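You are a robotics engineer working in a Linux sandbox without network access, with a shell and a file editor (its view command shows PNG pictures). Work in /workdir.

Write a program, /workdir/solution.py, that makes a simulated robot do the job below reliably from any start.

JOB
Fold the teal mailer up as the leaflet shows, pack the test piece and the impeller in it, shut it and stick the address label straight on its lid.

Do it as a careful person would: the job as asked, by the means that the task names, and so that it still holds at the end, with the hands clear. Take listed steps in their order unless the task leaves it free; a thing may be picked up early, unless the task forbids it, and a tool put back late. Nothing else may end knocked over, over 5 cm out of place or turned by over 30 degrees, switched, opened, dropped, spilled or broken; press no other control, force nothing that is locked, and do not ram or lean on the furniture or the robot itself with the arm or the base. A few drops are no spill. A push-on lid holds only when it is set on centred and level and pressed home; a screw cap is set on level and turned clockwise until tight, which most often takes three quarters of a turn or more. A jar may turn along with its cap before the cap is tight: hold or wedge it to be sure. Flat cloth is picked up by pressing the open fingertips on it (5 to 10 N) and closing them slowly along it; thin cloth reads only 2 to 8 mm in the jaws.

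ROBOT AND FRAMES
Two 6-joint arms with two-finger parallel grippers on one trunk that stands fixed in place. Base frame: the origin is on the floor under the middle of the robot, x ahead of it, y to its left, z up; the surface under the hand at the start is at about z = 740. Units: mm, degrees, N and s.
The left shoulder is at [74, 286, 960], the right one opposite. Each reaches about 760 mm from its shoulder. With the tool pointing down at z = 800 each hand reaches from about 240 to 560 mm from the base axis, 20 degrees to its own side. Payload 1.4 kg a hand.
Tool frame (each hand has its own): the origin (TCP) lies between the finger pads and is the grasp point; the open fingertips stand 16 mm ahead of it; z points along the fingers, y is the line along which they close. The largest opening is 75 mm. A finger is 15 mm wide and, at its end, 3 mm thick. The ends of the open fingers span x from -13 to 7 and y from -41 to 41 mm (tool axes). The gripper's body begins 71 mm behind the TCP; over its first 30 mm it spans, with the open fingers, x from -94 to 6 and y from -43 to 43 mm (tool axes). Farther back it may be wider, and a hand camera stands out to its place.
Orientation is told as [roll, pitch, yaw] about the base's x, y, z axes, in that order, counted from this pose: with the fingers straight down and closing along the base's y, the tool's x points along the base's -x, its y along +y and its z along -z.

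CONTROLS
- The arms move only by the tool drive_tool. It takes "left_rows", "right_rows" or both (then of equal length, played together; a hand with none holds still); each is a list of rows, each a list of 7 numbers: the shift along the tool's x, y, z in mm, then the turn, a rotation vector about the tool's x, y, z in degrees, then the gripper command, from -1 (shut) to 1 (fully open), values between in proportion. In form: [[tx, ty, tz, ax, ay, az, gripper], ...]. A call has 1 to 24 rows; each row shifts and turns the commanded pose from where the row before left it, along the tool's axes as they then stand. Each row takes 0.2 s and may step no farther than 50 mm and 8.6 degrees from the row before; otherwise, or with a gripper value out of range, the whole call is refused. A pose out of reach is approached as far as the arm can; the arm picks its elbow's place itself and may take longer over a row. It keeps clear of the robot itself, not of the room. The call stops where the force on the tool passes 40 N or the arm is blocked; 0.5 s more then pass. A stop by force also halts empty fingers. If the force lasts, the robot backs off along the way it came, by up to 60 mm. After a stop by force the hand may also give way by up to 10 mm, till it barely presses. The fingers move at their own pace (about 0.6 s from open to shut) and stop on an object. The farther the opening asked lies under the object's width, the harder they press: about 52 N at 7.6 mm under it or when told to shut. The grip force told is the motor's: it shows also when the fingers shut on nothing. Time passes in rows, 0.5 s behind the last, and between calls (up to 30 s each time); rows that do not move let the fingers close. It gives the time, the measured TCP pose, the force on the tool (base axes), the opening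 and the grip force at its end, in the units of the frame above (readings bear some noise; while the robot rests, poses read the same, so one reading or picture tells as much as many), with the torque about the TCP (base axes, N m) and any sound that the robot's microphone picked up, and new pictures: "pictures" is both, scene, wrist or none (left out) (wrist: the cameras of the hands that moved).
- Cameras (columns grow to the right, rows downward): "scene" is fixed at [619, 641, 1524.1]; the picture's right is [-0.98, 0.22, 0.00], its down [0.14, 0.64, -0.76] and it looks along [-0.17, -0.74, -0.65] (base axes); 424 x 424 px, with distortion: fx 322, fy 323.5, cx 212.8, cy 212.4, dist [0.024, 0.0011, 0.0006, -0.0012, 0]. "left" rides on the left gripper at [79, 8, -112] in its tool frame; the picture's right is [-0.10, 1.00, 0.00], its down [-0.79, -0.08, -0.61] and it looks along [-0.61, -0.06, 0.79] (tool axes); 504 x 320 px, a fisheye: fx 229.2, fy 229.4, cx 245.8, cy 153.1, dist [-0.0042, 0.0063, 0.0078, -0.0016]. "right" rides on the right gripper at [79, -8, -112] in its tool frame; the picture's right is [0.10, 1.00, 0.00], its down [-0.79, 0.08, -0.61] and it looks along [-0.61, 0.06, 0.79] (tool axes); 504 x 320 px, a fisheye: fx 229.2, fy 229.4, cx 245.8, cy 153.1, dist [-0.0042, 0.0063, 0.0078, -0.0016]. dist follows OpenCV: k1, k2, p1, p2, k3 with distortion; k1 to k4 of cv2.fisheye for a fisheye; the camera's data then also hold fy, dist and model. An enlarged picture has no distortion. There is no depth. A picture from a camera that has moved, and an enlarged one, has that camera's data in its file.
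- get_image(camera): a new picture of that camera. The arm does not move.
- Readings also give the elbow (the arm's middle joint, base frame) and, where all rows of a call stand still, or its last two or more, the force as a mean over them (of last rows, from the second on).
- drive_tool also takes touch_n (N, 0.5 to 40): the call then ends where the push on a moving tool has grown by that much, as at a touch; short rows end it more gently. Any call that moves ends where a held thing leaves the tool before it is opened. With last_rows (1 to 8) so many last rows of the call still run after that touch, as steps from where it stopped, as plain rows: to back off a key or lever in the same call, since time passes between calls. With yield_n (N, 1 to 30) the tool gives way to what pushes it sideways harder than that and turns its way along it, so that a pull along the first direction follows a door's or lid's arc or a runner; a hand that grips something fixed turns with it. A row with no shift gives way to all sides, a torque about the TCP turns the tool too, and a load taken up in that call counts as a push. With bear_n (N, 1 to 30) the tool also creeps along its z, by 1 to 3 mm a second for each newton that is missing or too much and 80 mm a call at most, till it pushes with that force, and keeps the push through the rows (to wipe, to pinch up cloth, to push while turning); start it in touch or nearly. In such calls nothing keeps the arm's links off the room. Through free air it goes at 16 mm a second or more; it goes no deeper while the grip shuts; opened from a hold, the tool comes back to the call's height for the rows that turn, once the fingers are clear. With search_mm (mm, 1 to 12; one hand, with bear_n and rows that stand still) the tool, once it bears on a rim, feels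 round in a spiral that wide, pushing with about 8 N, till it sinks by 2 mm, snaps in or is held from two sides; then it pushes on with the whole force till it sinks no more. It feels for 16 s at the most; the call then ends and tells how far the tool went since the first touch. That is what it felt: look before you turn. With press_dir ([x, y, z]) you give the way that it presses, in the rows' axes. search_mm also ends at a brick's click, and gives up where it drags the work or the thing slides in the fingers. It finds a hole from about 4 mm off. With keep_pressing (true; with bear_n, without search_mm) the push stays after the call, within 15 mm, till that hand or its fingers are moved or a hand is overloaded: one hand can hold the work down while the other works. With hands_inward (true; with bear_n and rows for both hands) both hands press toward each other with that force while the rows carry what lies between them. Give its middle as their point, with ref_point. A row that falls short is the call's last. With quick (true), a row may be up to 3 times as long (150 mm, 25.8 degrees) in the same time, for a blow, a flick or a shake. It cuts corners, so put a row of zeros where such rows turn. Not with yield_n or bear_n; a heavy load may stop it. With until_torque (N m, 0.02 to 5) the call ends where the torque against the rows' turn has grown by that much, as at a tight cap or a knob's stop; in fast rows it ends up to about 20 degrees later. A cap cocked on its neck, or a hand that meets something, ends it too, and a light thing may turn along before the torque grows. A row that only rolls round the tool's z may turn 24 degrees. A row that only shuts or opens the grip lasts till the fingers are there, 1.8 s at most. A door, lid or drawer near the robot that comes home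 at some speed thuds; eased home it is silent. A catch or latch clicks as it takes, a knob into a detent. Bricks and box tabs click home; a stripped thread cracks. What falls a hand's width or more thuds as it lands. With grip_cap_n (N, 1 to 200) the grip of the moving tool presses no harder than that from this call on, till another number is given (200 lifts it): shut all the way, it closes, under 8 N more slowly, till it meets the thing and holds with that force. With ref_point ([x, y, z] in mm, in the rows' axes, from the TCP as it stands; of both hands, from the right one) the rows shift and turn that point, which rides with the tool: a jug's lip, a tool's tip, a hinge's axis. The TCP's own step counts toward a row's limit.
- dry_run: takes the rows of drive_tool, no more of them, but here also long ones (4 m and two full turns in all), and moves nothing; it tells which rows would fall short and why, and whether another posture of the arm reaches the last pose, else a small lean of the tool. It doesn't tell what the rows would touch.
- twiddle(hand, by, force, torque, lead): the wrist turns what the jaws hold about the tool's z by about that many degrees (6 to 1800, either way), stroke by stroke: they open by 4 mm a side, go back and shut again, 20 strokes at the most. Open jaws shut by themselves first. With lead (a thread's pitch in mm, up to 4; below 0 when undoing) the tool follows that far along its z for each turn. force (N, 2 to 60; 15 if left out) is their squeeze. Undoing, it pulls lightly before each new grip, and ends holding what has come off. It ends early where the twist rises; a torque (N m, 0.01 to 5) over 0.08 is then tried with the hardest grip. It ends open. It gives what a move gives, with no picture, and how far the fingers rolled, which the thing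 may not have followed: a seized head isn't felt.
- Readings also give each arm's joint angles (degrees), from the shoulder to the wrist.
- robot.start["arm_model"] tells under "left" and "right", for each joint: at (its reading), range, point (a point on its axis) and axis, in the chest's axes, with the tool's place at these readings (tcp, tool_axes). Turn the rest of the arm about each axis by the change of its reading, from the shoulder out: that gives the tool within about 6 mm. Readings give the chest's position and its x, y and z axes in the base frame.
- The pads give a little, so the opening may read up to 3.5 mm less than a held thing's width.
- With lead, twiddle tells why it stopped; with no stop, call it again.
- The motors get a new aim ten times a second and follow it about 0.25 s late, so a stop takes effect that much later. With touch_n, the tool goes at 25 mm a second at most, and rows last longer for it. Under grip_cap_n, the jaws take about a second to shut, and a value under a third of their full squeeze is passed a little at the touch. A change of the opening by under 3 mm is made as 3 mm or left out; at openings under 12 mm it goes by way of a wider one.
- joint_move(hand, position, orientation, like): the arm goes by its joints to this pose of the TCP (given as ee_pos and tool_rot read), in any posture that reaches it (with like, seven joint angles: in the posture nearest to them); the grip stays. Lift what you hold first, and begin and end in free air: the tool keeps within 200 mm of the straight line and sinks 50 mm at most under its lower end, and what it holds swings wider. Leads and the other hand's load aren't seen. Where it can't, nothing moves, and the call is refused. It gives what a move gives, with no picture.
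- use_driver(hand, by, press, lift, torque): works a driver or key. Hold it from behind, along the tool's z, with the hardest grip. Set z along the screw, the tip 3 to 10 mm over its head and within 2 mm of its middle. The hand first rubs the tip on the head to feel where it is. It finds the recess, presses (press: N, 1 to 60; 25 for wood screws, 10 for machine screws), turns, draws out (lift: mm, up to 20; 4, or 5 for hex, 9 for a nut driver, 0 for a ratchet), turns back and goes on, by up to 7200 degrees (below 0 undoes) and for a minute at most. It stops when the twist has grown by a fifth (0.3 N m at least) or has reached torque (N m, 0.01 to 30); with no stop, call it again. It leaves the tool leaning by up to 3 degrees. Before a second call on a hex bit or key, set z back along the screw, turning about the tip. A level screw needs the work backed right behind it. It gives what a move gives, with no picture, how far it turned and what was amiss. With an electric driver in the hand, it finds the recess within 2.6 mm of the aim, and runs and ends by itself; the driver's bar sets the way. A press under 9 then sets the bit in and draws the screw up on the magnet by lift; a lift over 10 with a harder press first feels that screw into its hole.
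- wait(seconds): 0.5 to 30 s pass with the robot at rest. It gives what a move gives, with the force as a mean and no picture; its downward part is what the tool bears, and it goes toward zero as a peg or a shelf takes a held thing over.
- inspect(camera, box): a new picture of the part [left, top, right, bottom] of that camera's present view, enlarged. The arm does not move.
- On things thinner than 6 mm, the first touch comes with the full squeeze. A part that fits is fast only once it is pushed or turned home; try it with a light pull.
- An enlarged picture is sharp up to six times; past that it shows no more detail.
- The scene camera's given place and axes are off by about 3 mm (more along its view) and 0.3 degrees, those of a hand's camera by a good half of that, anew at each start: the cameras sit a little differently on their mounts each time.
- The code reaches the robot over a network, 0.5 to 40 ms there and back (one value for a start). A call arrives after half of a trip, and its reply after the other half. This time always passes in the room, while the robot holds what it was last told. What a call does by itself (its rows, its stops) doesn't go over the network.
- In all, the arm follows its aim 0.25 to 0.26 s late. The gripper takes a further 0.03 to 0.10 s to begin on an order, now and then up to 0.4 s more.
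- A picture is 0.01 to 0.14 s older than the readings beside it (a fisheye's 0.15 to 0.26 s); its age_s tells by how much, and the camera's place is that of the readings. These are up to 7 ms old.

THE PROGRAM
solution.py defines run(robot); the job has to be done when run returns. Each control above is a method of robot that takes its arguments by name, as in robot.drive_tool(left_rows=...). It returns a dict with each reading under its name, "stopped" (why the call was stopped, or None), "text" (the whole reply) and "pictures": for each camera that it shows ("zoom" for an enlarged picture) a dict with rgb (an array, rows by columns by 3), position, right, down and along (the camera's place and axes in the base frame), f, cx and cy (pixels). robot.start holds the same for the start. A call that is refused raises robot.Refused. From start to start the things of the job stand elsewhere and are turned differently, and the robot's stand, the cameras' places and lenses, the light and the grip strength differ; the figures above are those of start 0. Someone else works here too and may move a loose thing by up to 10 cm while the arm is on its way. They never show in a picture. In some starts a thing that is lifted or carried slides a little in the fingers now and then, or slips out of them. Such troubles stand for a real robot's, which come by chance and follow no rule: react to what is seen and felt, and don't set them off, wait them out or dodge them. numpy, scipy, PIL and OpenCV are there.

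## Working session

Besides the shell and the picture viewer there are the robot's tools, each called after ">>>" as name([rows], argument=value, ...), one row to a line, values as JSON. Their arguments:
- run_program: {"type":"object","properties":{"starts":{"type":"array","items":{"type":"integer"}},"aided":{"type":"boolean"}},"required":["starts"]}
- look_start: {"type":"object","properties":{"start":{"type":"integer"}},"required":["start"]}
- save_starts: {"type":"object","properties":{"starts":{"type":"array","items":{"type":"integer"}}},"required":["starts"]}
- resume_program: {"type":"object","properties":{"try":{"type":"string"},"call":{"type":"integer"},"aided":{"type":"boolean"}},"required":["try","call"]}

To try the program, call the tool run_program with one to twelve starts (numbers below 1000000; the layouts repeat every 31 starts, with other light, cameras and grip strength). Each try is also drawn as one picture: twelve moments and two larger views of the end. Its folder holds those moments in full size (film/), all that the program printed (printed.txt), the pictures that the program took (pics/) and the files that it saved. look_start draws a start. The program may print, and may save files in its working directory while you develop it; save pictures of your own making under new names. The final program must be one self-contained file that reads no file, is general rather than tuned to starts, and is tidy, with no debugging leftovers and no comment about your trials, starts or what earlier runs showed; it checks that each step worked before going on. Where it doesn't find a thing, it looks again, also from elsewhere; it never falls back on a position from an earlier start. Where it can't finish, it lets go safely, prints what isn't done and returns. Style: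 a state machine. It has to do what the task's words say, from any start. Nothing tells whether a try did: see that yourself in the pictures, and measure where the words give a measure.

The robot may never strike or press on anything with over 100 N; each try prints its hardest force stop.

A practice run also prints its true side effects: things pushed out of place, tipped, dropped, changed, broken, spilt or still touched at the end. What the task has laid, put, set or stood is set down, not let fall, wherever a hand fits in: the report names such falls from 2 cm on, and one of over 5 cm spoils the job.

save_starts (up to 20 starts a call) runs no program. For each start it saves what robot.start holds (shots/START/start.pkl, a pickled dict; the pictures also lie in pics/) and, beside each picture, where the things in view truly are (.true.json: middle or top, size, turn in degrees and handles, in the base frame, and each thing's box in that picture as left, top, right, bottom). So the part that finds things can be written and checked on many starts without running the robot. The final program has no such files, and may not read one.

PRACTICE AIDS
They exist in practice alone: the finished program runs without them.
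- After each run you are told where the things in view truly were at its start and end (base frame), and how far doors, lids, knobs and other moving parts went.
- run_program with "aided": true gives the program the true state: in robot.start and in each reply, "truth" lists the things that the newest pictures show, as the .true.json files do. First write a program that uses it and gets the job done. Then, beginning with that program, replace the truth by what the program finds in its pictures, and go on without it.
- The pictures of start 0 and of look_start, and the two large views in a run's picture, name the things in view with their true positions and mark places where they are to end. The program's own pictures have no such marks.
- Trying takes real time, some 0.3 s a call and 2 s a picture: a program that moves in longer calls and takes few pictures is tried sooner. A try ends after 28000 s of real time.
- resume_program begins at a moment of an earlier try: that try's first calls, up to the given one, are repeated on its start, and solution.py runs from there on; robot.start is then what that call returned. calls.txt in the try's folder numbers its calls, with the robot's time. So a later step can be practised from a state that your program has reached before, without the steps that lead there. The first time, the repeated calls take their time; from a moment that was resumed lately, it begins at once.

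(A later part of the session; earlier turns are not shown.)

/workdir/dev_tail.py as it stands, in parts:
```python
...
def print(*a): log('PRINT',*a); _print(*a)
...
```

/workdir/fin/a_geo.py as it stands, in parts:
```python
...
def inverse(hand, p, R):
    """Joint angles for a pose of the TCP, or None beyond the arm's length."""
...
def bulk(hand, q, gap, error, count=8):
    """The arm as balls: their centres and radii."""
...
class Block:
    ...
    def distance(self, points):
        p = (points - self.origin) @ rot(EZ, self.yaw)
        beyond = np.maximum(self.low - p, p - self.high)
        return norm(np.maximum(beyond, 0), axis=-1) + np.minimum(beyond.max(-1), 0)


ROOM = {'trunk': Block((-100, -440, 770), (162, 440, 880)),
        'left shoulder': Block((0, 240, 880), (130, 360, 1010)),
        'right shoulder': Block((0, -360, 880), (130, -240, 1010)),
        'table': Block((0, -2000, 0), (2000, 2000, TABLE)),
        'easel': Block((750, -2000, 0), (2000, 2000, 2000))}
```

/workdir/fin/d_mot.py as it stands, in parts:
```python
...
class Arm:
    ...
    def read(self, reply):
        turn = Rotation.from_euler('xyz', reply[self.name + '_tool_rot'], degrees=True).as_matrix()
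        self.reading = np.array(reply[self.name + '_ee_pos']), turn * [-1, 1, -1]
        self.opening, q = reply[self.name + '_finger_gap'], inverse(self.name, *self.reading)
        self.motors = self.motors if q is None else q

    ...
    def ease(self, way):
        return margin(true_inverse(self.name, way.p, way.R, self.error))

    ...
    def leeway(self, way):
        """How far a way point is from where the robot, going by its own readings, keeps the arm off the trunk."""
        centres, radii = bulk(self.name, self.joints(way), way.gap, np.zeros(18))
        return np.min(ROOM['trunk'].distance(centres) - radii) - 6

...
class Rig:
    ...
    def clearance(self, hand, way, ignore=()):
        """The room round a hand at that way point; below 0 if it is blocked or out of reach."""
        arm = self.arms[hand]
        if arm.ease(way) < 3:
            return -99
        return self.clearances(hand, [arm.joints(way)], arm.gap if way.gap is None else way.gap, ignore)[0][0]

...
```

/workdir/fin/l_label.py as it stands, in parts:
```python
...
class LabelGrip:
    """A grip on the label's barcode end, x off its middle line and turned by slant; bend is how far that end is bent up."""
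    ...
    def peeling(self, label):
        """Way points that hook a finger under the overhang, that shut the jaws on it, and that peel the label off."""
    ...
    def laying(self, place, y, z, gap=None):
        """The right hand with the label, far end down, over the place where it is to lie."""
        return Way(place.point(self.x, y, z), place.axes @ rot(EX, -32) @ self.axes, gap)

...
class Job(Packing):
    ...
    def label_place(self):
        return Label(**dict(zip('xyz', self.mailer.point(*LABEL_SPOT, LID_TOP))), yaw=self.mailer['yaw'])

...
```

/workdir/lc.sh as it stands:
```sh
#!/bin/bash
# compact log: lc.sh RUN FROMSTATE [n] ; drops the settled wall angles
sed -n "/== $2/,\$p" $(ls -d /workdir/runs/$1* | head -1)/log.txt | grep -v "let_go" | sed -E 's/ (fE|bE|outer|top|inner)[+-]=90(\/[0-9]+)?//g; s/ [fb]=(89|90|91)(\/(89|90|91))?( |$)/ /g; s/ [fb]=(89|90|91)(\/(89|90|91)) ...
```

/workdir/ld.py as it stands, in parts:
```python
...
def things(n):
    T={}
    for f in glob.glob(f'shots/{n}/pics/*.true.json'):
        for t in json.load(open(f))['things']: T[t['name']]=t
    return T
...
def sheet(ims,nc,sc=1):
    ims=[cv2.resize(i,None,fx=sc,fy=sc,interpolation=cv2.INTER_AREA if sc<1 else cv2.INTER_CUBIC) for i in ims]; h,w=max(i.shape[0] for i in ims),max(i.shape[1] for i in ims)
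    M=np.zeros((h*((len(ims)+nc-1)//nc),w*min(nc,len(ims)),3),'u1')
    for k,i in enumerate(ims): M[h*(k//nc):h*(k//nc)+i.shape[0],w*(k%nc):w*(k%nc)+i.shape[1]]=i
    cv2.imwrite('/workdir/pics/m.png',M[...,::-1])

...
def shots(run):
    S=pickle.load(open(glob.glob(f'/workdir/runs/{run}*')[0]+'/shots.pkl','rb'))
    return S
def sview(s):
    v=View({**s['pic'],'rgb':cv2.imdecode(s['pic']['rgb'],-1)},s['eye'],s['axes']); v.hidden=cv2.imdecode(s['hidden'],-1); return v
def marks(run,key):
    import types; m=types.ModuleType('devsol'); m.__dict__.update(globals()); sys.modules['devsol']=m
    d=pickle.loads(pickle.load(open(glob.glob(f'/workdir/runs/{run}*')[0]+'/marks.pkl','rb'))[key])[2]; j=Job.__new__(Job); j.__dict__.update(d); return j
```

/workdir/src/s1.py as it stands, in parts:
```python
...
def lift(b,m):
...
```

```bash
cd /workdir; W=190 ./lc.sh 106_start164 clasp 110
```

```text
== clasp
fit [63, 64] seen 0.88 box 419,52,-91 err -0.1,1.9,0.1 f=94/84 b=78/77 bE+=-32/-25
pull_upright:1687 l tip [-90.9 24. 41. ] err [-1.9 -2.4 -2.5] push [0.1 -0.4 1.2] gap 2.2
pull_upright:1687 r tip [40.1 -56.3 30.5] err [2.1 0.2 1. ] push [0.6 -1.5 -8.2] gap 2.2
pull_upright:1689 l tip [-88.9 16.9 34. ] err [0.1 0.6 0.1] push [-0.3 -4.6 -2.1] gap 2.2
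pull_upright:1690 l tip [-90.3 -21.9 80.6] err [-1.3 -0.5 -0.6] push [0.1 -0.3 0.3] gap 26.1
fit [65, 66] seen 0.78 box 419,53,-91 err -0.5,1.2,0.3 b=88/88 bE+=-32/-25
clasp:1702 l tip [-92.5 -2.1 14.1] err [-2.5 -1.2 -2.2] push [0.3 -0. 0.6] gap 30.1
clasp:1703 l tip [-90.2 1.7 14.8] err [-0.2 2.6 -1.4] push [-0.1 -0.9 1.6] gap 2.9
clasp:1705 l tip [-88.4 1.9 14.5] err [1.6 4.9 0.5] push [-0.3 -3. -4. ] gap 3.1
clasp:1706 l tip [-89.8 1.6 13.7] err [0.2 4.6 -0.3] push [-0.2 -1.7 -2.3] gap 2.9
clasp:1708 r tip [76.2 -57.9 89.1] err [1.1 -1.4 0.2] push [0. -0. -0.1] gap 30.2
end cpu 5 box 419,53,-91 err -0.5,1.2,0.3 bE+=-32
== fold_ears1
fit [67, 68] seen 0.84 box 419,53,-91 err 0.7,3.0,0.3 f=94/90 fE+=3 bE+=-25
reconsider outer+ 0 2396 6979 6378 7140 | back ear+ 83 702 1041 1139 | front ear+ 324 0 0 0
fold_ear:1653 r tip [46. 53.3 34.4] err [-3.7 12.9 13. ] push [-0.3 1.3 0.1] gap 0.0
fold_ear:1656 r tip [100. -5.4 101.3] err [0.1 -0.7 -0.5] push [0.3 -0.2 0.7] gap 0.0
fold_ear:1653 r tip [73.4 -51.9 6.5] err [19.8 -20.2 -13.2] push [-6.4 -1. -2.1] gap 0.0
fold_ear:1656 r tip [136.4 -20.6 85. ] err [2.1 -0.2 -0.9] push [-0.7 -0.1 -0.7] gap 0.0
fit [69, 70] seen 0.60 box 434,67,-83 err -0.5,1.4,0.1 f=94/51 b=91/92 lid=-1/-3 fE+=45 wing-=0/-3
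reconsider outer+ 0 3435 7724 8023 7991 | back ear+ 1783 1197 233 0 | front ear+ 157 0 0 0
fold_ear:1653 r tip [48. -53.5 20.5] err [-5.6 -21.7 0.7] push [-0.7 -0.1 -0.8] gap 0.0
fold_ear:1656 r tip [136.4 -22.1 83.6] err [2. -1.7 -2.3] push [-0.5 -0. -0.3] gap 0.0
fit [71, 72] seen 0.60 box 434,65,-83 err -0.7,2.2,-0.2 f=94/51 b=91/92 lid=-1/-3 wing-=0/-3
reconsider outer+ 0 2609 7476 7208 7268 | back ear+ 1899 1232 145 0 | front ear+ 170 0 0 0
end cpu 9 box 434,65,-83 err -0.7,2.2,-0.2 f=94/51 b=91/92 lid=-1/-3 wing-=0/-3
== close_side1
fit [73, 74] seen 0.61 box 433,65,-83 err 0.1,2.2,-0.2 f=94/51 b=91/92 lid=-2/-3 wing-=0/-3
reconsider outer+ 0 2601 7503 7248 7290 | front -2940 | back 14673
end cpu 2 box 433,65,-83 err 0.1,2.2,-0.2 f=55/51 b=91/92 lid=-2/-3 wing-=0/-3
PRINT Trying to roll the right wall: the front or the back wall has sprung back
machine:2212 l tip [-88.1 -0.6 10.8] err [-9.6 6.7 -3.2] push [0.3 -3.7 1.7] gap 3.1
== fold_ears1
fit [75, 76] seen 0.87 box 433,65,-83 err 0.3,2.0,-0.4 f=51/51 b=91/92 lid=-1/-3 wing-=0/-3
reconsider outer+ 0 2605 7488 7267 7300 | back ear+ 1856 1201 131 0 | front ear+ 1088 644 12 0
end cpu 2 box 433,65,-83 err 0.3,2.0,-0.4 f=51/51 b=91/92 lid=-1/-3 wing-=0/-3
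== close_side1
fit [77, 78] seen 0.87 box 433,65,-83 err 0.2,1.8,-0.4 f=51/51 b=91/92 lid=-1/-3 wing-=0/-3
reconsider outer+ 0 2651 7506 7288 7406 | front -24 | back 14772
end cpu 2 box 433,65,-83 err 0.2,1.8,-0.4 f=51/51 b=91/92 lid=-1/-3 wing-=0/-3
PRINT Trying to roll the right wall: the front or the back wall has sprung back
== rethink
fit [79, 80, 81] seen 0.87 box 433,65,-83 err 0.6,1.8,-0.6 f=51/51 
fit [79, 80, 81] seen 0.87 box 433,65,-83 err 0.6,1.8,-0.5 f=51/51 
fit [79, 80, 81] seen 0.87 box 433,65,-83 err 0.6,1.8,-0.5 f=51/51 
fit [79, 80, 81] seen 0.08 box 433,65,-83 err 17.9,-21.3,75.3 f=51/51 
fit [79, 80, 81] seen 0.87 box 433,65,-83 err 0.6,1.8,-0.6 f=51/51 
reconsider back 19305 18813 17725 12852 2044 | front 3398 2944 2093 106 2488 3931 | outer+ 0 2889 8185 7891 9145 | back ear+ 1081 783 150 0 | front ear+ 1492 954 -117 0 | outer- 0 1828 3765 
fit [79, 80, 81] seen 0.87 box 433,65,-83 err 0.6,1.8,-0.6 f=51/51 
reconsider back 19306 18814 17728 12852 2044 | front 3397 2944 2092 103 2487 3927 | outer+ 0 2889 8185 7889 9145 | back ear+ 1081 783 150 0 | front ear+ 1491 954 -117 0 | outer- 0 1828 3765 
fit [79, 80, 81] seen 0.87 box 433,65,-83 err 0.6,1.8,-0.6 f=51/51 
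reconsider back 19306 18814 17728 12852 2044 | front 3397 2944 2092 103 2487 3927 | outer+ 0 2889 8185 7889 9145 | back ear+ 1081 783 150 0 | front ear+ 1491 954 -117 0 | outer- 0 1828 3765 
fit [79, 80, 81] seen 0.86 box 433,65,-83 err 0.4,1.8,-0.5 f=50/51 bE+=92/97 fE-=92/90
end cpu 12 box 433,65,-83 err 0.4,1.8,-0.5 f=50/51 bE+=92/97 fE-=92/90
== take
fit [82, 83] seen 0.91 box 433,65,-83 err 0.3,2.7,-0.4 f=50/51 bE+=92/97 fE-=92
take:1633 r tip [37.1 -73.8 23.3] err [-0.9 0.6 0.3] push [-0.3 0.5 -0.4] gap 2.2
take:1635 r tip [44. -73.5 29.4] err [2. 4.6 0.1] push [0.6 -2.2 -9.2] gap 2.2
end cpu 2 box 425,51,-90 err -5.0,4.0,0.0 f=84/83 bE+=92/97 fE-=92/90
== fold_ears-1
fit [84, 85] seen 0.89 box 425,51,-90 err -0.5,1.3,0.2 f=85/82 b=88/89 bE+=92/97 fE-=92/90
reconsider outer- 4 1190 2848 1221 1212 | back ear- 1171 1137 196 0 | front ear- 0 0 0 0
end cpu 2 box 425,51,-90 err -0.5,1.3,0.2 f=85/82 b=88/89 bE+=92/97 fE-=92/90
== clasp
fit [86, 87] seen 0.89 box 425,51,-90 err -0.4,1.4,0.2 f=86/82 b=88/89 bE+=92/97 fE-=92/90
pull_upright:1687 l tip [-90.6 17. 35.3] err [-1.6 -2.4 -2.2] push [0.1 -0.1 0.5] gap 2.0
pull_upright:1687 r tip [36.7 -56.2 29.7] err [-1.3 0.3 0.2] push [1.2 -1.3 -7. ] gap 2.2
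pull_upright:1689 l tip [-89.1 15.5 34. ] err [-0.1 -0.7 0. ] push [0.2 -2.7 -3.7] gap 2.0
pull_upright:1690 l tip [-89.4 -21.1 80.2] err [-0.4 0.3 -1.1] push [0.1 -0.2 -0.3] gap 25.9
fit [88, 89] seen 0.88 box 424,51,-90 err 0.6,1.6,0.2 f=88/90 b=90/92 bE+=92/97 fE-=92/89
clasp:1702 l tip [-92.4 -3.2 11.7] err [-2.4 -1. -3.1] push [0.2 -0.4 1.3] gap 30.1
clasp:1703 l tip [-90.3 -0.1 12. ] err [-0.3 2.2 -2.8] push [-0.1 -0.9 2. ] gap 2.9
clasp:1705 l tip [-88.8 0.7 11.8] err [1.2 3.7 -2.2] push [-0.1 -2.8 -3.9] gap 3.1
clasp:1706 l tip [-90.6 0.7 11.6] err [-0.6 3.7 -2.4] push [-0.1 -1.3 -2.4] gap 2.2
clasp:1708 r tip [78.6 -61. 85.2] err [3.5 -4.5 -3.7] push [-0.3 0.3 -0.3] gap 30.2
end cpu 5 box 424,51,-90 err 0.6,1.6,0.2 f=88/90 bE+=92/97 fE-=92/89
== fold_ears1
fit [90, 91] seen 0.83 box 424,51,-90 err 1.1,3.0,0.1 b=88/90 bE+=92 fE-=92/89
reconsider outer+ 5 2385 7486 7192 7352 | back ear+ 1864 1201 178 0 | front ear+ 357 0 0 0
end cpu 2 box 424,51,-90 err 1.1,3.0,0.1 b=88/90 bE+=92 fE-=92/89
== close_side1
fit [92, 93] seen 0.83 box 424,51,-90 err 1.0,3.0,0.1 b=88/90 bE+=92 fE-=92/89
reconsider outer+ 8 2389 7489 7215 7377 | front 3978 | back 13266
raise_side:1727 l tip [-93. -1.5 15.6] err [-5.1 1.5 -1.6] push [0.9 -0.4 0.8] gap 2.2
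rather [-2328]
raise_side:1731 r tip [183.3 -3.1 97.9] err [1.9 -3.1 -2.8] push [-1.4 0.4 -1. ] gap 0.0
raise_side:1737 r tip [96.4 -5.6 91.3] err [-3. -5.6 2. ] push [-1.6 0.7 -0.2] gap 0.0
raise_side:1737 l tip [-91.5 -2.3 11.7] err [-1.5 0.7 -2.3] push [2.1 -0.3 -7.2] gap 2.2
fit [95, 96] seen 0.78 box 423,56,-89 err 4.0,2.0,-1.0 b=88 bE+=92/97 outer+=88/0 top+=5/38 inner+=4/-0 fE-=92/91 outer-=-0/6
rather [-12590, -5335]
end cpu 4 box 423,56,-89 err 4.0,2.0,-1.0 b=88 fE+=45/41 bE+=45/97 outer+=88/0 top+=5/38 inner+=4/-0 fE-=92/91 outer-=-0/6
PRINT Trying to roll the right wall: the side has not come up
machine:2212 l tip [-88.1 -4.6 11.5] err [-3.5 1.2 -2.5] push [0.4 -0.7 -3.6] gap 2.2
== fold_ears1
fit [97, 98] seen 0.63 box 423,56,-89 err 2.0,3.7,-1.9 b=87/90 fE+=39/41 bE+=47 outer+=88 top+=5 inner+=4/-0 fE-=92/91 outer-=-0/6
reconsider outer+ -2802 -3997 -671 -331 -26 | back ear+ 1014 294 11 163 | front ear+ 758 251 133 656
fold_ear:1653 r tip [46.9 55.3 36.1] err [-2.8 13.7 13.8] push [-0.7 1.6 -0.3] gap 0.0
fold_ear:1656 r tip [100.9 -4.3 102.6] err [1. -0.8 -0.2] push [0.2 -0.1 0.4] gap 0.0
fold_ear:1653 r tip [84.3 -41.3 9.7] err [30.8 -8.5 -11.3] push [-11.1 -2. -6.4] gap 0.0
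fold_ear:1656 r tip [135.9 -22.3 85.4] err [1.5 -0.9 -1.7] push [-0.6 -0. -0.8] gap 0.0
fit [99, 100] seen 0.60 box 433,60,-85 err 0.0,2.8,-0.4 b=87/90 fE+=45 outer+=22 wing+=0/78 fE-=92/91 outer-=-0/6
reconsider outer+ 2065 0 4112 4099 4167 | back ear+ 1915 1146 254 0 | front ear+ 273 19 0 0
fold_ear:1653 r tip [83.2 -55. 5.5] err [29.7 -22.1 -15.7] push [-8.9 -0.8 -3.7] gap 0.0
fold_ear:1656 r tip [136.2 -22.7 85.4] err [1.8 -1.1 -1.9] push [-0.7 0.1 -0.8] gap 0.0
fit [101, 102] seen 0.56 box 434,57,-85 tilt 1 err -2.1,21.5,-0.5 b=84/90 lid=4/-1 flap=5/-1 fE+=45 outer+=22 wing+=0/78 fE-=92/91 outer-=-0/6
reconsider outer+ 1670 0 3966 3731 4140 | back ear+ 1460 616 -93 0 | front ear+ 278 24 0 0
fold_ear:1653 r tip [95.1 -42.7 4.4] err [41.6 -9.8 -16.8] push [-12.2 -1.6 -5.7] gap 0.0
fold_ear:1656 r tip [135.4 -22.1 89.6] err [1. -0.6 2.3] push [-0.6 0.2 -0.7] gap 0.0
end cpu 10 box 436,58,-84 tilt 2 err -4.1,20.5,-1.5 b=84 lid=4 flap=5 fE+=45/45 outer+=22/0 top+=0/54 wing+=0/77 fE-=92/92 outer-=-0/6
```

```bash
cd /workdir && W=190 ./lc.sh 106_start159 peel 70; grep -n "robot's body" -B1 runs/106_start159/calls.txt | cut -c1-200 | head
```

```text
== peel
seek label [228.2 -336.2 815. ] err [-3.8 -1.2] yaw -112 -112.0
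SHORT ["row 5 (row 5: the arm would meet the robot's body; short by 12.0 mm and 0.0 degrees)"]
regain play
stopped at {'left': array([-59.5, 6.2, 101.3, 64.4, 88.7, 1.1]), 'right': array([45.6, 28.5, 127.1, 58.8, 121.3, -3.1])}
peel:2086 r tip [146.6 -380.3 109.1] err [0. 0. 0.] push [0. 0. 0.] gap 74.9
end cpu 10 box 470,60,-57 err -3.0,-0.0,0.3 b=88 lid=90/92 flap=90/88 wing+=90/103 wing-=90
PRINT Trying to peel the label off: row 5 (row 5: the arm would meet the robot's body; short by 12.0 mm and 0.0 degrees)
== peel
seek label [228.2 -336.2 815. ] err [-3.8 -1.2] yaw -112 -112.0
SHORT ["row 5 (row 5: the arm would meet the robot's body; short by 11.0 mm and 0.0 degrees)"]
regain play
stopped at {'left': array([-59. , 7.6, 102.2, 63.5, 88.4, 1.4]), 'right': array([45.8, 28.9, 127.1, 58.4, 121.1, -2.6])}
peel:2086 r tip [145.3 -380. 106.8] err [0. 0. 0.] push [0. 0. 0.] gap 75.0
end cpu 9 box 470,60,-57 err -3.0,-0.0,0.3 b=88 lid=90/92 flap=90/88 wing+=90/103 wing-=90
PRINT Trying to peel the label off: row 5 (row 5: the arm would meet the robot's body; short by 11.0 mm and 0.0 degrees)
== peel
seek label [228.3 -336. 815. ] err [-3.7 -1. ] yaw -112 -112.0
peel:2086 r tip [153.5 -426.3 63.4] err [-0.4 -1.8 1.4] push [0.4 -0.3 -0.4] gap 74.9
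peel:2087 r tip [170.7 -409. 81.1] err [0.8 4.4 -2.4] push [-0.4 -0.9 0.1] gap 0.0
peel:2088 r tip [191.4 -398.5 171.2] err [0.5 0.3 1.2] push [-0.2 0. -0.1] gap 0.0
grip -20 [0. 0. -1. 0.7 0.7 0. ] 70
end cpu 10 box 470,60,-57 err -3.0,-0.0,0.3 b=88 lid=90/92 flap=90/88 wing+=90/103 wing-=90
== aim_label
aim_label:2097 r tip [4.8 -12.5 130.8] err [-0.2 -1.5 2.8] push [0.1 1.2 0.1] gap 0.0
fit [111, 112] seen 0.89 box 470,60,-57 err -3.8,0.9,0.5 b=88/91 lid=90/92 flap=90/88 wing+=90/103 wing-=90/103
label fit seen 0.00 [488.4 44.5 854.3] yaw -56.5 pitch -37 true [233.0, -335.0, 815.0] -111.0 0 [815.0, 816.0] in box [202.2 -413.9 74. ] -54.0
label fit seen 0.26 [507.8 15.3 872.9] yaw -84.5 pitch -30 true [233.0, -335.0, 815.0] -111.0 0 [815.0, 816.0] in box [202.2 -413.9 74. ] -54.0
end cpu 2 box 470,60,-57 err -3.8,0.9,0.5 b=88/91 lid=90/92 flap=90/88 wing+=90/103 wing-=90/103
PRINT Trying to bring the label over the lid: the label is not in the jaws
== rethink
fit [113, 114, 115] seen 0.80 box 470,60,-57 err -2.8,0.1,0.3 b=88 lid=90/92 flap=90/88 wing+=90/103 wing-=90/103
fit [113, 114, 115] seen 0.80 box 470,60,-57 err -2.8,0.1,0.3 b=88 lid=90/92 flap=90/88 wing+=90/103 wing-=90/103
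fit [113, 114, 115] seen 0.80 box 470,60,-57 err -2.8,0.1,0.3 b=88 lid=90/92 flap=90/88 wing+=90/103 wing-=90/103
fit [113, 114, 115] seen 0.40 box 470,60,-57 err -53.7,12.8,90.2 b=88 lid=90/92 flap=90/88 wing+=90/103 wing-=90/103
fit [113, 114, 115] seen 0.80 box 470,60,-57 err -2.8,0.1,0.2 b=88 lid=90/92 flap=90/88 wing+=90/103 wing-=90/103
reconsider lid 12289 11441 9884 9645 7847 6788 6702 5839 4321 4460 5461 2979 5110 5747 4940 1574 5602 5978 4542 637 5696 5241 2781 0 | wing+ 2100 293 0 | wing- 1199 405 0
fit [113, 114, 115] seen 0.80 box 470,60,-57 err -2.8,0.1,0.3 b=88 lid=90/92 flap=90/88 wing+=90/103 wing-=90/103
reconsider lid 12288 11445 9887 9642 7842 6783 6703 5835 4317 4457 5461 2967 5103 5740 4937 1567 5601 5981 4549 637 5696 5241 2781 0 | wing+ 2097 290 0 | wing- 1199 405 0
fit [113, 114, 115] seen 0.80 box 470,60,-57 err -2.8,0.1,0.3 b=88 lid=90/92 flap=90/88 wing+=90/103 wing-=90/103
reconsider lid 12287 11440 9886 9642 7845 6786 6704 5838 4316 4456 5454 2966 5104 5741 4938 1568 5601 5979 4546 637 5700 5241 2781 0 | wing+ 2097 290 0 | wing- 1199 403 0
fit [113, 114, 115] seen 0.80 box 470,60,-57 err -2.8,0.1,0.2 b=88 lid=86/92 flap=90/88 wing+=90/103 wing-=90/103
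end cpu 10 box 470,60,-57 err -2.8,0.1,0.2 b=88 lid=86/92 flap=90/88 wing+=90/103 wing-=90/103
== peel
seek label [228.7 -336.2 815. ] err [-4.3 -1.2] yaw -111 -111.0
SHORT ["row 5 (row 5: the arm would meet the robot's body; short by 10.0 mm and 0.0 degrees)"]
regain play
stopped at {'left': array([-59.2, 7.2, 101.5, 63.8, 89.1, 1.7]), 'right': array([46.2, 28.7, 126.8, 59. , 121.5, -3.1])}
peel:2086 r tip [145.9 -378.5 109.5] err [0. 0. 0.] push [0. 0. 0.] gap 74.9
end cpu 10 box 470,60,-57 err -2.8,0.1,0.2 b=88 lid=86/92 flap=90/88 wing+=90/103 wing-=90
PRINT Trying to peel the label off: row 5 (row 5: the arm would meet the robot's body; short by 10.0 mm and 0.0 degrees)
== peel
seek label [228.4 -336.3 815. ] err [-4.6 -1.3] yaw -111 -111.0
SHORT ["row 4 (row 4: the arm would meet the robot's body; short by 7.0 mm and 0.0 degrees)"]
regain play
stopped at {'left': array([-59.5, 7.5, 101.9, 63.9, 88.6, 1.4]), 'right': array([46.3, 27.2, 127.3, 59.5, 121.5, -3.4])}
peel:2086 r tip [146. -379.6 114. ] err [0. 0. 0.] push [0. 0. 0.] gap 75.0
end cpu 10 box 470,60,-57 err -2.8,0.1,0.2 b=88 lid=86/92 flap=90/88 wing+=90/103 wing-=90
PRINT Trying to peel the label off: row 4 (row 4: the arm would meet the robot's body; short by 7.0 mm and 0.0 degrees)
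== peel
seek label [228.3 -335.9 815. ] err [-4.7 -0.9] yaw -111 -111.0
SHORT ["row 4 (row 4: the arm would meet the robot's body; short by 5.0 mm and 0.0 degrees)"]
regain play
stopped at {'left': array([-59.2, 7.4, 102.4, 63.5, 88.7, 1.5]), 'right': array([46.3, 27.7, 126.7, 59.7, 121.4, -2.9])}
peel:2086 r tip [144.8 -377.9 113.5] err [0. 0. 0.] push [0. 0. 0.] gap 74.9
end cpu 9 box 470,60,-57 err -2.8,0.1,0.2 b=88 lid=86/92 flap=90/88 wing+=90/103 wing-=90
PRINT Trying to peel the label off: row 4 (row 4: the arm would meet the robot's body; short by 5.0 mm and 0.0 degrees)
== peel
seek label [228.7 -336. 815. ] err [-4.3 -1. ] yaw -111 -111.0
SHORT ["row 4 (row 4: the arm would meet the robot's body; short by 5.0 mm and 0.0 degrees)"]
```

```bash
cd /workdir && cat ld.py | cut -c1-200; cat > t5.py <<'E'
exec(open('ld.py').read())
for run in ('106_start159','101_start97'):
  try: job=marks(run,'peel')
  except Exception as e: print(run,e); continue
  arm=job.arms['right']; arm.motors=inverse('right',*arm.reading); job.arms['left'].motors=inverse('left',*job.arms['left'].reading)
  label=job.things['label']; place=job.label_place(); print(run,label.origin,label['yaw'],arm.error)
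  rated=[]
  for ch in itertools.product((0,-20,20),range(-60,61,15),(1,-1),(45,55,63,70)):
    g=LabelGrip(*ch); hook,close,lift=g.peeling(label)
    room=min(min(arm.ease(w)+10,job.clearance('right',w,('feeder','label','mailer','left'))) for w in (*hook,*lift[::4],g.laying(place,-13,65),g.laying(place,-60,14)))
    if room>-20: rated.append((round(min(room,22,*map(arm.leeway,hook))-g.drawback,1),ch,round(room,1),[round(arm.leeway(w),1) for w in hook],[round(job.clearance('right',w,('feeder','label','mailer','left'))) for w in hook]))
  for r in sorted(rated,reverse=True)[:8]: print(r)
  if '159' in run:
    for q in ([45.6,28.5,127.1,58.8,121.3,-3.1],[46.3,27.2,127.3,59.5,121.5,-3.4]):
      c,r=bulk('right',np.array(q),75,np.zeros(18))
      for n in ('trunk','right shoulder'):
        d=(ROOM[n].distance(c)-r).reshape(-1,8); print(n,d.min(1).round(), c[np.argmin(d)].round())
E
python3 t5.py; python3 mk.py stop=close_side1 106_start164:fold_ears1 slow=fold_ear cams=scene inject=T60,fold_ear@4
```

```text
import glob,pickle,json,time,sys,os
os.chdir('/workdir')
exec(''.join(open(f).read() for f in sorted(glob.glob('/workdir/fin/[a-y]_*.py'))),globals())
np.set_printoptions(precision=1,suppress=True,linewidth=200)
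TRUE={'front':'front wall','back':'back wall','lid':'lid','flap':'tuck flap'}
for _n,_s in (('+','right '),('-','left ')):
    TRUE.update({k+_n:_s+v for k,v in {'front ear':'front ear','back ear':'back ear','outer':'outer wall','top':'wall top','inner':'inner wall','wing':'lid wing'}.items()})
def things(n):
    T={}
    for f in glob.glob(f'shots/{n}/pics/*.true.json'):
        for t in json.load(open(f))['things']: T[t['name']]=t
    return T
def reading(r,h): return np.array(r[h+'_ee_pos']),Rotation.from_euler('xyz',r[h+'_tool_rot'],degrees=True).as_matrix()@np.diag([-1.,1,-1])
def overlay(v,sheets,gamma=.75):
    im=(255*np.clip(v.rgb/np.percentile(v.rgb,99),0,1)**gamma).astype('u1'); im[v.hidden>0]=im[v.hidden>0]//2+np.array([50,0,50],'u1')
    for s,col in zip(sheets,((255,0,0),(255,255,0))):
        for p,_ in s.rims(v.eye): cv2.polylines(im,[np.round(v.pixels(p)*8).astype('i4')],True,col,1,cv2.LINE_AA,3)
    return im
def sheet(ims,nc,sc=1):
    ims=[cv2.resize(i,None,fx=sc,fy=sc,interpolation=cv2.INTER_AREA if sc<1 else cv2.INTER_CUBIC) for i in ims]; h,w=max(i.shape[0] for i in ims),max(i.shape[1] for i in ims)
    M=np.zeros((h*((len(ims)+nc-1)//nc),w*min(nc,len(ims)),3),'u1')
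    for k,i in enumerate(ims): M[h*(k//nc):h*(k//nc)+i.shape[0],w*(k%nc):w*(k%nc)+i.shape[1]]=i
    cv2.imwrite('/workdir/pics/m.png',M[...,::-1])

def shot_view(s):
    pic=s['cam']; h=s['name']
    if h=='zoom': v=View(pic,pic['position'],camera_axes(pic))
    else:
        p,R=s['meas'][h]; e=(pic['position']-p)@R; A=R.T@camera_axes(pic); x=s['x'][h]; p,R=s['true'][h]
        v=View(pic,p+R@(x[12:15]+from_vector(x[15:])@e),R@from_vector(x[15:])@A)
    for k in SIDE:
        p,R=s['true'][k]; q=true_inverse(k,p,R,s['x'][k])
        v.hide_gripper(p,R,s['gap'][k],3)
        if k!=h: c,r=bulk(k,q,0,s['x'][k]); v.hide_balls(c[:80],r[:80])
    return v
def truth_mailer(T,m):
    T={t['name'].replace('teal mailer ',''):t for t in T}; st={k:T[v]['now'] for k,v in TRUE.items() if v in T}
    if 'teal mailer' in T: t=T['teal mailer']; st.update(x=t['centre'][0],y=t['centre'][1],yaw=t['yaw'])
    return m.but(**st)
def shots(run):
    S=pickle.load(open(glob.glob(f'/workdir/runs/{run}*')[0]+'/shots.pkl','rb'))
    return S
def sview(s):
    v=View({**s['pic'],'rgb':cv2.imdecode(s['pic']['rgb'],-1)},s['eye'],s['axes']); v.hidden=cv2.imdecode(s['hidden'],-1); return v
def marks(run,key):
    import types; m=types.ModuleType('devsol'); m.__dict__.update(globals()); sys.modules['devsol']=m
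    d=pickle.loads(pickle.load(open(glob.glob(f'/workdir/runs/{run}*')[0]+'/marks.pkl','rb'))[key])[2]; j=Job.__new__(Job); j.__dict__.update(d); return j
106_start159 [ 228.3 -336.   815. ] -111.81666407945639 [-0.4  0.9  0.4  4.7 -2.  -1.9 19.1 -0.4 -5.1 -0.5 -1.2 -0.3 -0.5  1.6 -3.6 -0.1 -0.2 -0. ]
(np.float64(-3.1), (-20, -45, -1, 70), np.float64(21.3), [np.float64(17.0), np.float64(8.6), np.float64(8.2)], [30, 23, 21])
(np.float64(-6.5), (-20, -45, -1, 63), np.float64(16.6), [np.float64(13.5), np.float64(3.5), np.float64(3.0)], [28, 18, 17])
(np.float64(-8.7), (-20, -30, -1, 70), np.float64(12.3), [np.float64(18.4), np.float64(1.8), np.float64(1.5)], [28, 14, 12])
(np.float64(-11.1), (-20, -45, -1, 55), np.float64(6.2), [np.float64(8.9), np.float64(-3.0), np.float64(-3.6)], [25, 13, 6])
(np.float64(-11.4), (0, -60, -1, 70), np.float64(4.7), [np.float64(-0.7), np.float64(-3.2), np.float64(7.3)], [11, 10, 5])
(np.float64(-12.9), (0, -60, -1, 63), np.float64(4.6), [np.float64(-3.0), np.float64(-6.4), np.float64(4.0)], [11, 9, 5])
(np.float64(-13.7), (-20, -30, -1, 63), np.float64(6.4), [np.float64(14.4), np.float64(-5.0), np.float64(-5.2)], [26, 8, 6])
(np.float64(-14.4), (0, -60, -1, 55), np.float64(5.4), [np.float64(-6.2), np.float64(-9.9), np.float64(0.6)], [10, 6, 5])
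trunk [ 48. 127. 103.  97.  76.  59.  58.  73.  25.  69.  12.  26.  92.  95.] [ 177. -203.  861.]
right shoulder [-82. 145. 171. 165. 167. 130. 112. 156.  73.  36.  59.  87. 127. 131.] [  79. -281.  972.]
trunk [ 48. 130. 105.  95.  75.  60.  57.  71.  25.  73.  11.  26.  92.  95.] [ 176. -203.  866.]
right shoulder [-82. 144. 170. 163. 167. 129. 111. 154.  73.  35.  56.  83. 126. 130.] [  78. -281.  972.]
101_start97 list index out of range
resume 106_start164 call 251
2375 lines
```

>>> resume_program(try="106_start164", call=251, aided=true)

```text
start 164: the program ran to its end; ended at 565 s after 66 calls; force stops 0; side effects: sp box left front ear is still touched; sp box left back ear is still touched; sp box right front ear is still touched; sp box lid is still touched; picture: runs/107_start164/film.png
truly, at the start (base frame, mm): teal mailer middle [485.0, -149.0, 741.0], turned 20.0 degrees; test piece middle [357.0, 188.0, 749.0], turned -155.0 degrees; teal mailer inside top [484.0, -146.0, 743.0], turned 20.0 degrees; impeller middle [377.0, 332.0, 749.0], turned -85.0 degrees; address label middle [248.0, -429.0, 815.0], turned -93.0 degrees; label feeder middle [286.0, -431.0, 777.0], turned -93.0 degrees; teal mailer left lid wing middle [327.0, -21.0, 741.0], turned to 0.0 degrees (shut 90.0, open 0.0); teal mailer tuck flap middle [398.0, 92.0, 741.0], turned to -0.0 degrees (shut 90.0, open 0.0); teal mailer lid middle [426.0, 15.0, 741.0], turned to -0.0 degrees (shut 90.0, open 0.0); teal mailer left back ear middle [348.0, -107.0, 741.0], turned to 0.0 degrees (shut 90.0, open 0.0); teal mailer back wall middle [455.0, -66.0, 741.0], turned to -0.0 degrees (shut 90.0, open 0.0); teal mailer right lid wing middle [525.0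, 51.0, 741.0], turned to 0.0 degrees (shut 90.0, open 0.0); teal mailer left front ear middle [407.0, -270.0, 741.0], turned to -0.0 degrees (shut 90.0, open 0.0); teal mailer left inner wall middle [303.0, -216.0, 741.0], turned to 0.0 degrees (shut 90.0, open 0.0); teal mailer left outer wall middle [368.0, -192.0, 741.0], turned to -0.0 degrees (shut 90.0, open 0.0); teal mailer left wall top middle [335.0, -204.0, 741.0], turned to 0.0 degrees (shut 90.0, open 0.0)
truly, at the end (base frame, mm): teal mailer middle [428.0, 80.0, 742.0], turned -88.0 degrees; test piece middle [546.0, 377.0, 749.0], turned -80.0 degrees; teal mailer inside top [432.0, 80.0, 743.0], turned -88.0 degrees; impeller middle [428.0, 437.0, 749.0], turned -95.0 degrees; address label middle [248.0, -429.0, 815.0], turned -93.0 degrees; teal mailer left front ear middle [388.0, 164.0, 776.0], turned to 100.9 degrees (shut 90.0, open 0.0); teal mailer right front ear middle [394.0, -16.0, 775.0], turned to 79.4 degrees (shut 90.0, open 0.0); teal mailer left back ear middle [456.0, 166.0, 771.0], turned to 100.7 degrees (shut 90.0, open 0.0); teal mailer left outer wall middle [424.0, 205.0, 742.0], turned to 0.2 degrees (shut 90.0, open 0.0); teal mailer right outer wall middle [432.0, -45.0, 742.0], turned to 0.4 degrees (shut 90.0, open 0.0); teal mailer left wall top middle [422.0, 240.0, 743.0], turned to 0.1 degrees (shut 90.0, open 0.0); teal mailer right wall top middle [433.0, -80.0, 742.0], turned to 0.3 degrees (shut 90.0, open 0.0); teal mailer right back ear middle [461.0, -5.0, 771.0], turned to 98.6 degrees (shut 90.0, open 0.0); teal mailer front wall middle [367.0, 78.0, 773.0], turned to 81.4 degrees (shut 90.0, open 0.0); teal mailer back wall middle [483.0, 82.0, 773.0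], turned to 92.1 degrees (shut 90.0, open 0.0); teal mailer right inner wall middle [434.0, -114.0, 742.0], turned to -0.0 degrees (shut 90.0, open 0.0)
truly, parts that move: teal mailer left lid wing turns from 90 (shut) to 0 (open) degrees: 0 at the start, -1.3 to 0.1 on the way, -1.3 at the end; teal mailer tuck flap turns from 90 (shut) to 0 (open) degrees: -0 at the start, -1.3 to 0.3 on the way, -1.2 at the end; teal mailer lid turns from 90 (shut) to 0 (open) degrees: -0 at the start, -5.8 to 0.4 on the way, -0.9 at the end; teal mailer left back ear turns from 90 (shut) to 0 (open) degrees: 0 at the start, -53.5 to 172 on the way, 100.7 at the end; teal mailer back wall turns from 90 (shut) to 0 (open) degrees: -0 at the start, -0 to 155.4 on the way, 92.1 at the end; teal mailer right lid wing turns from 90 (shut) to 0 (open) degrees: 0 at the start, 0 to 0.3 on the way, 0.2 at the end; teal mailer left front ear turns from 90 (shut) to 0 (open) degrees: -0 at the start, -0 to 172 on the way, 100.9 at the end; teal mailer left inner wall turns from 90 (shut) to 0 (open) degrees: 0 at the start, 0 to 0 on the way, -0 at the end
```

```bash
cd /workdir; W=170 ./lc.sh 107 fold_ears1 90 | grep -A1 "fold_ear:" | grep -v "^--" | sed 's/fold_ear://; s/ gap 0.0//; s/err -\?[0-9.]*,-\?[0-9.]*,-\?[0-9.]* //' | paste - - | cut -c1-200; python3 - <<'E'
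exec(open('ld.py').read())
S=shots('107'); print(len(S))
ims=[]
for i in (19,21,22,23,25,27):
    if i<len(S):
        v=sview(S[i]); im=(255*np.clip(v.rgb/np.percentile(v.rgb,99),0,1)**.7).astype('u1'); h,w=im.shape[:2]; im=np.ascontiguousarray(cv2.resize(im[h//8:h*7//8,w//8:w*7//8],(380,380),interpolation=cv2.INTER_CUBIC)); cv2.putText(im,str(i),(3,15),0,.5,(255,255,0)); ims.append(im)
sheet(ims,3)
E
```

```text
1653.0 r tip [116.2 100.4 21.7] err [0.1 -1.2 0.1] push [-0.1 0.2 -0.2]	shot 2 box 419,53,-91 f=95/90 fE+=5 bE+=-26/-25
1653.1 r tip [134.3 59.6 18.9] err [1.3 -1.8 -2.6] push [-0.3 0. 0.1]	shot 3 box 418,53,-91 f=95/90 fE+=5 bE+=-26/4
1653.2 r tip [134.3 46.3 19.7] err [1.5 -3.8 -1.8] push [-0.6 -0.4 -0.3]	shot 4 box 417,53,-92 f=95/90 fE+=5 bE+=-26/17
1653.3 r tip [131.5 37.3 19.5] err [1.8 -2. -2. ] push [-1. -0.5 -0.5]	shot 5 box 416,54,-92 f=95/90 fE+=5/0 bE+=-26/27
1653.4 r tip [126.2 27.2 18.9] err [2.3 -2.3 -2.5] push [-1.7 -0.1 -0.3]	shot 6 box 415,54,-92 f=95/90 fE+=5/0 bE+=-26/41
1653.5 r tip [117.6 18.9 19.8] err [1.8 -2.8 -1.6] push [-2.7 0.4 -1.2]	shot 7 box 415,54,-93 f=95/90 fE+=5/0 bE+=-26/58
1653.6 r tip [106.8 14.1 21.2] err [0.8 -2.1 -0.2] push [-2.4 0.3 -1.4]	shot 8 box 415,54,-93 f=95/90 fE+=5/0 bE+=-26/75
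1653.7 r tip [94.6 11.4 22.1] err [-0.4 -2. 0.7] push [-3.2 1.5 -2.2]	shot 9 box 415,54,-93 f=95/90 fE+=5/0 bE+=-26/92
1653.8 r tip [78.2 14.4 25.9] err [-5.5 0.8 4.6] push [-2. 1.4 -1.8]	shot 10 box 417,55,-91 f=95/90 fE+=5/0 bE+=-26/114
1653.9 r tip [62.7 20.7 30.5] err [-10.2 4. 9.1] push [-1.3 1.7 -1.7]	shot 11 box 417,55,-91 f=95/90 fE+=5/0 bE+=-26/138
1653.10 r tip [52.5 32.2 34.4] err [-10.6 9.7 13. ] push [-0.6 0.9 -0.6]	shot 12 box 417,55,-91 f=95/90 fE+=5/0 bE+=-26/155
1653.11 r tip [48.3 41.9 34.1] err [-6.9 11.2 12.7] push [-0.7 1.4 -0.6]	shot 13 box 418,55,-91 f=95/90 fE+=5 bE+=-26/168
1653.12 r tip [46.7 51.4 33.5] err [-3.1 10.9 12.1] push [-0.1 1.3 0.2]	shot 14 box 422,54,-88 f=95/90 fE+=5 bE+=-26/172
1656.0 r tip [52.9 35.7 20.9] err [1.2 -0.7 -0.6] push [0.5 -0.7 0.7]	shot 15 box 422,54,-88 f=95/90 fE+=5/0 bE+=-26/150
1656.1 r tip [101.5 -7.2 101.1] err [1.6 -2.5 -0.8] push [0.1 0.1 0.2]	shot 16 box 422,54,-88 f=95/90 fE+=5/0 bE+=-26/99
1653.0 r tip [139.8 -74.1 21.7] err [0.9 -1. -1.3] push [-0.7 -0. -0.5]	shot 17 box 422,54,-88 f=95/90 fE+=5/0
1653.1 r tip [134.1 -59.9 20.4] err [1.1 -0.1 -1.5] push [-1.2 0.1 -1.1]	shot 18 box 422,54,-88 f=95/90 fE+=5/0
1653.2 r tip [133. -50.6 20.2] err [0.1 -1.3 -0.8] push [-0.2 0.5 -0.5]	shot 19 box 422,54,-88 f=95/90 fE+=5/10
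1653.3 r tip [130.7 -44.6 16.5] err [0.4 -5.4 -3.6] push [-0.6 1. -0.5]	shot 20 box 424,54,-87 f=95/90 fE+=5/13
1653.4 r tip [125.5 -35.7 15.4] err [0.2 -5.9 -4. ] push [-0.6 0.9 -0.6]	shot 21 box 428,55,-84 f=95/90 fE+=5/14
1653.5 r tip [118. -31.5 14.6] err [-0.2 -9.4 -4.1] push [-1.6 1.8 -1.1]	shot 22 box 431,56,-83 f=95/90 fE+=5/17
1653.6 r tip [107. -29. 14.2] err [-2.4 -12.7 -4. ] push [-0.9 1.7 -0.6]	shot 23 box 434,57,-81 f=95/90 fE+=5/16
1653.7 r tip [100. -27.5 10.5] err [0.5 -14.8 -7.4] push [-2.2 1.8 -0.7]	shot 24 box 436,59,-79 f=95/91 fE+=5/18
1653.8 r tip [91. -30.5 8.2] err [2.1 -18.8 -9.6] push [-3.7 2.2 -2. ]	shot 25 box 437,60,-79 f=95/91 fE+=5/26
1653.9 r tip [86.5 -31.6 7. ] err [7.9 -18.3 -10.9] push [-5.8 2. -2.9]	shot 26 box 438,67,-80 f=95/84 b=90/92 fE+=5/43
1653.10 r tip [80.4 -37. 6.2] err [11.7 -19.7 -12.1] push [-5.7 0.8 -1.9]	shot 27 box 437,74,-82 f=95/82 b=90/92 fE+=5/57
1653.11 r tip [73.3 -49.7 5.4] err [13. -26.2 -13.4] push [-5.2 0.3 -1.9]	shot 28 box 431,79,-86 f=95/81 b=90/92 fE+=5/70
1653.12 r tip [72.7 -54.5 5.5] err [19.2 -23. -14. ] push [-6. -0.8 -1.9]	shot 29 box 428,80,-88 f=95/81 b=90/92 fE+=5/79
30
```

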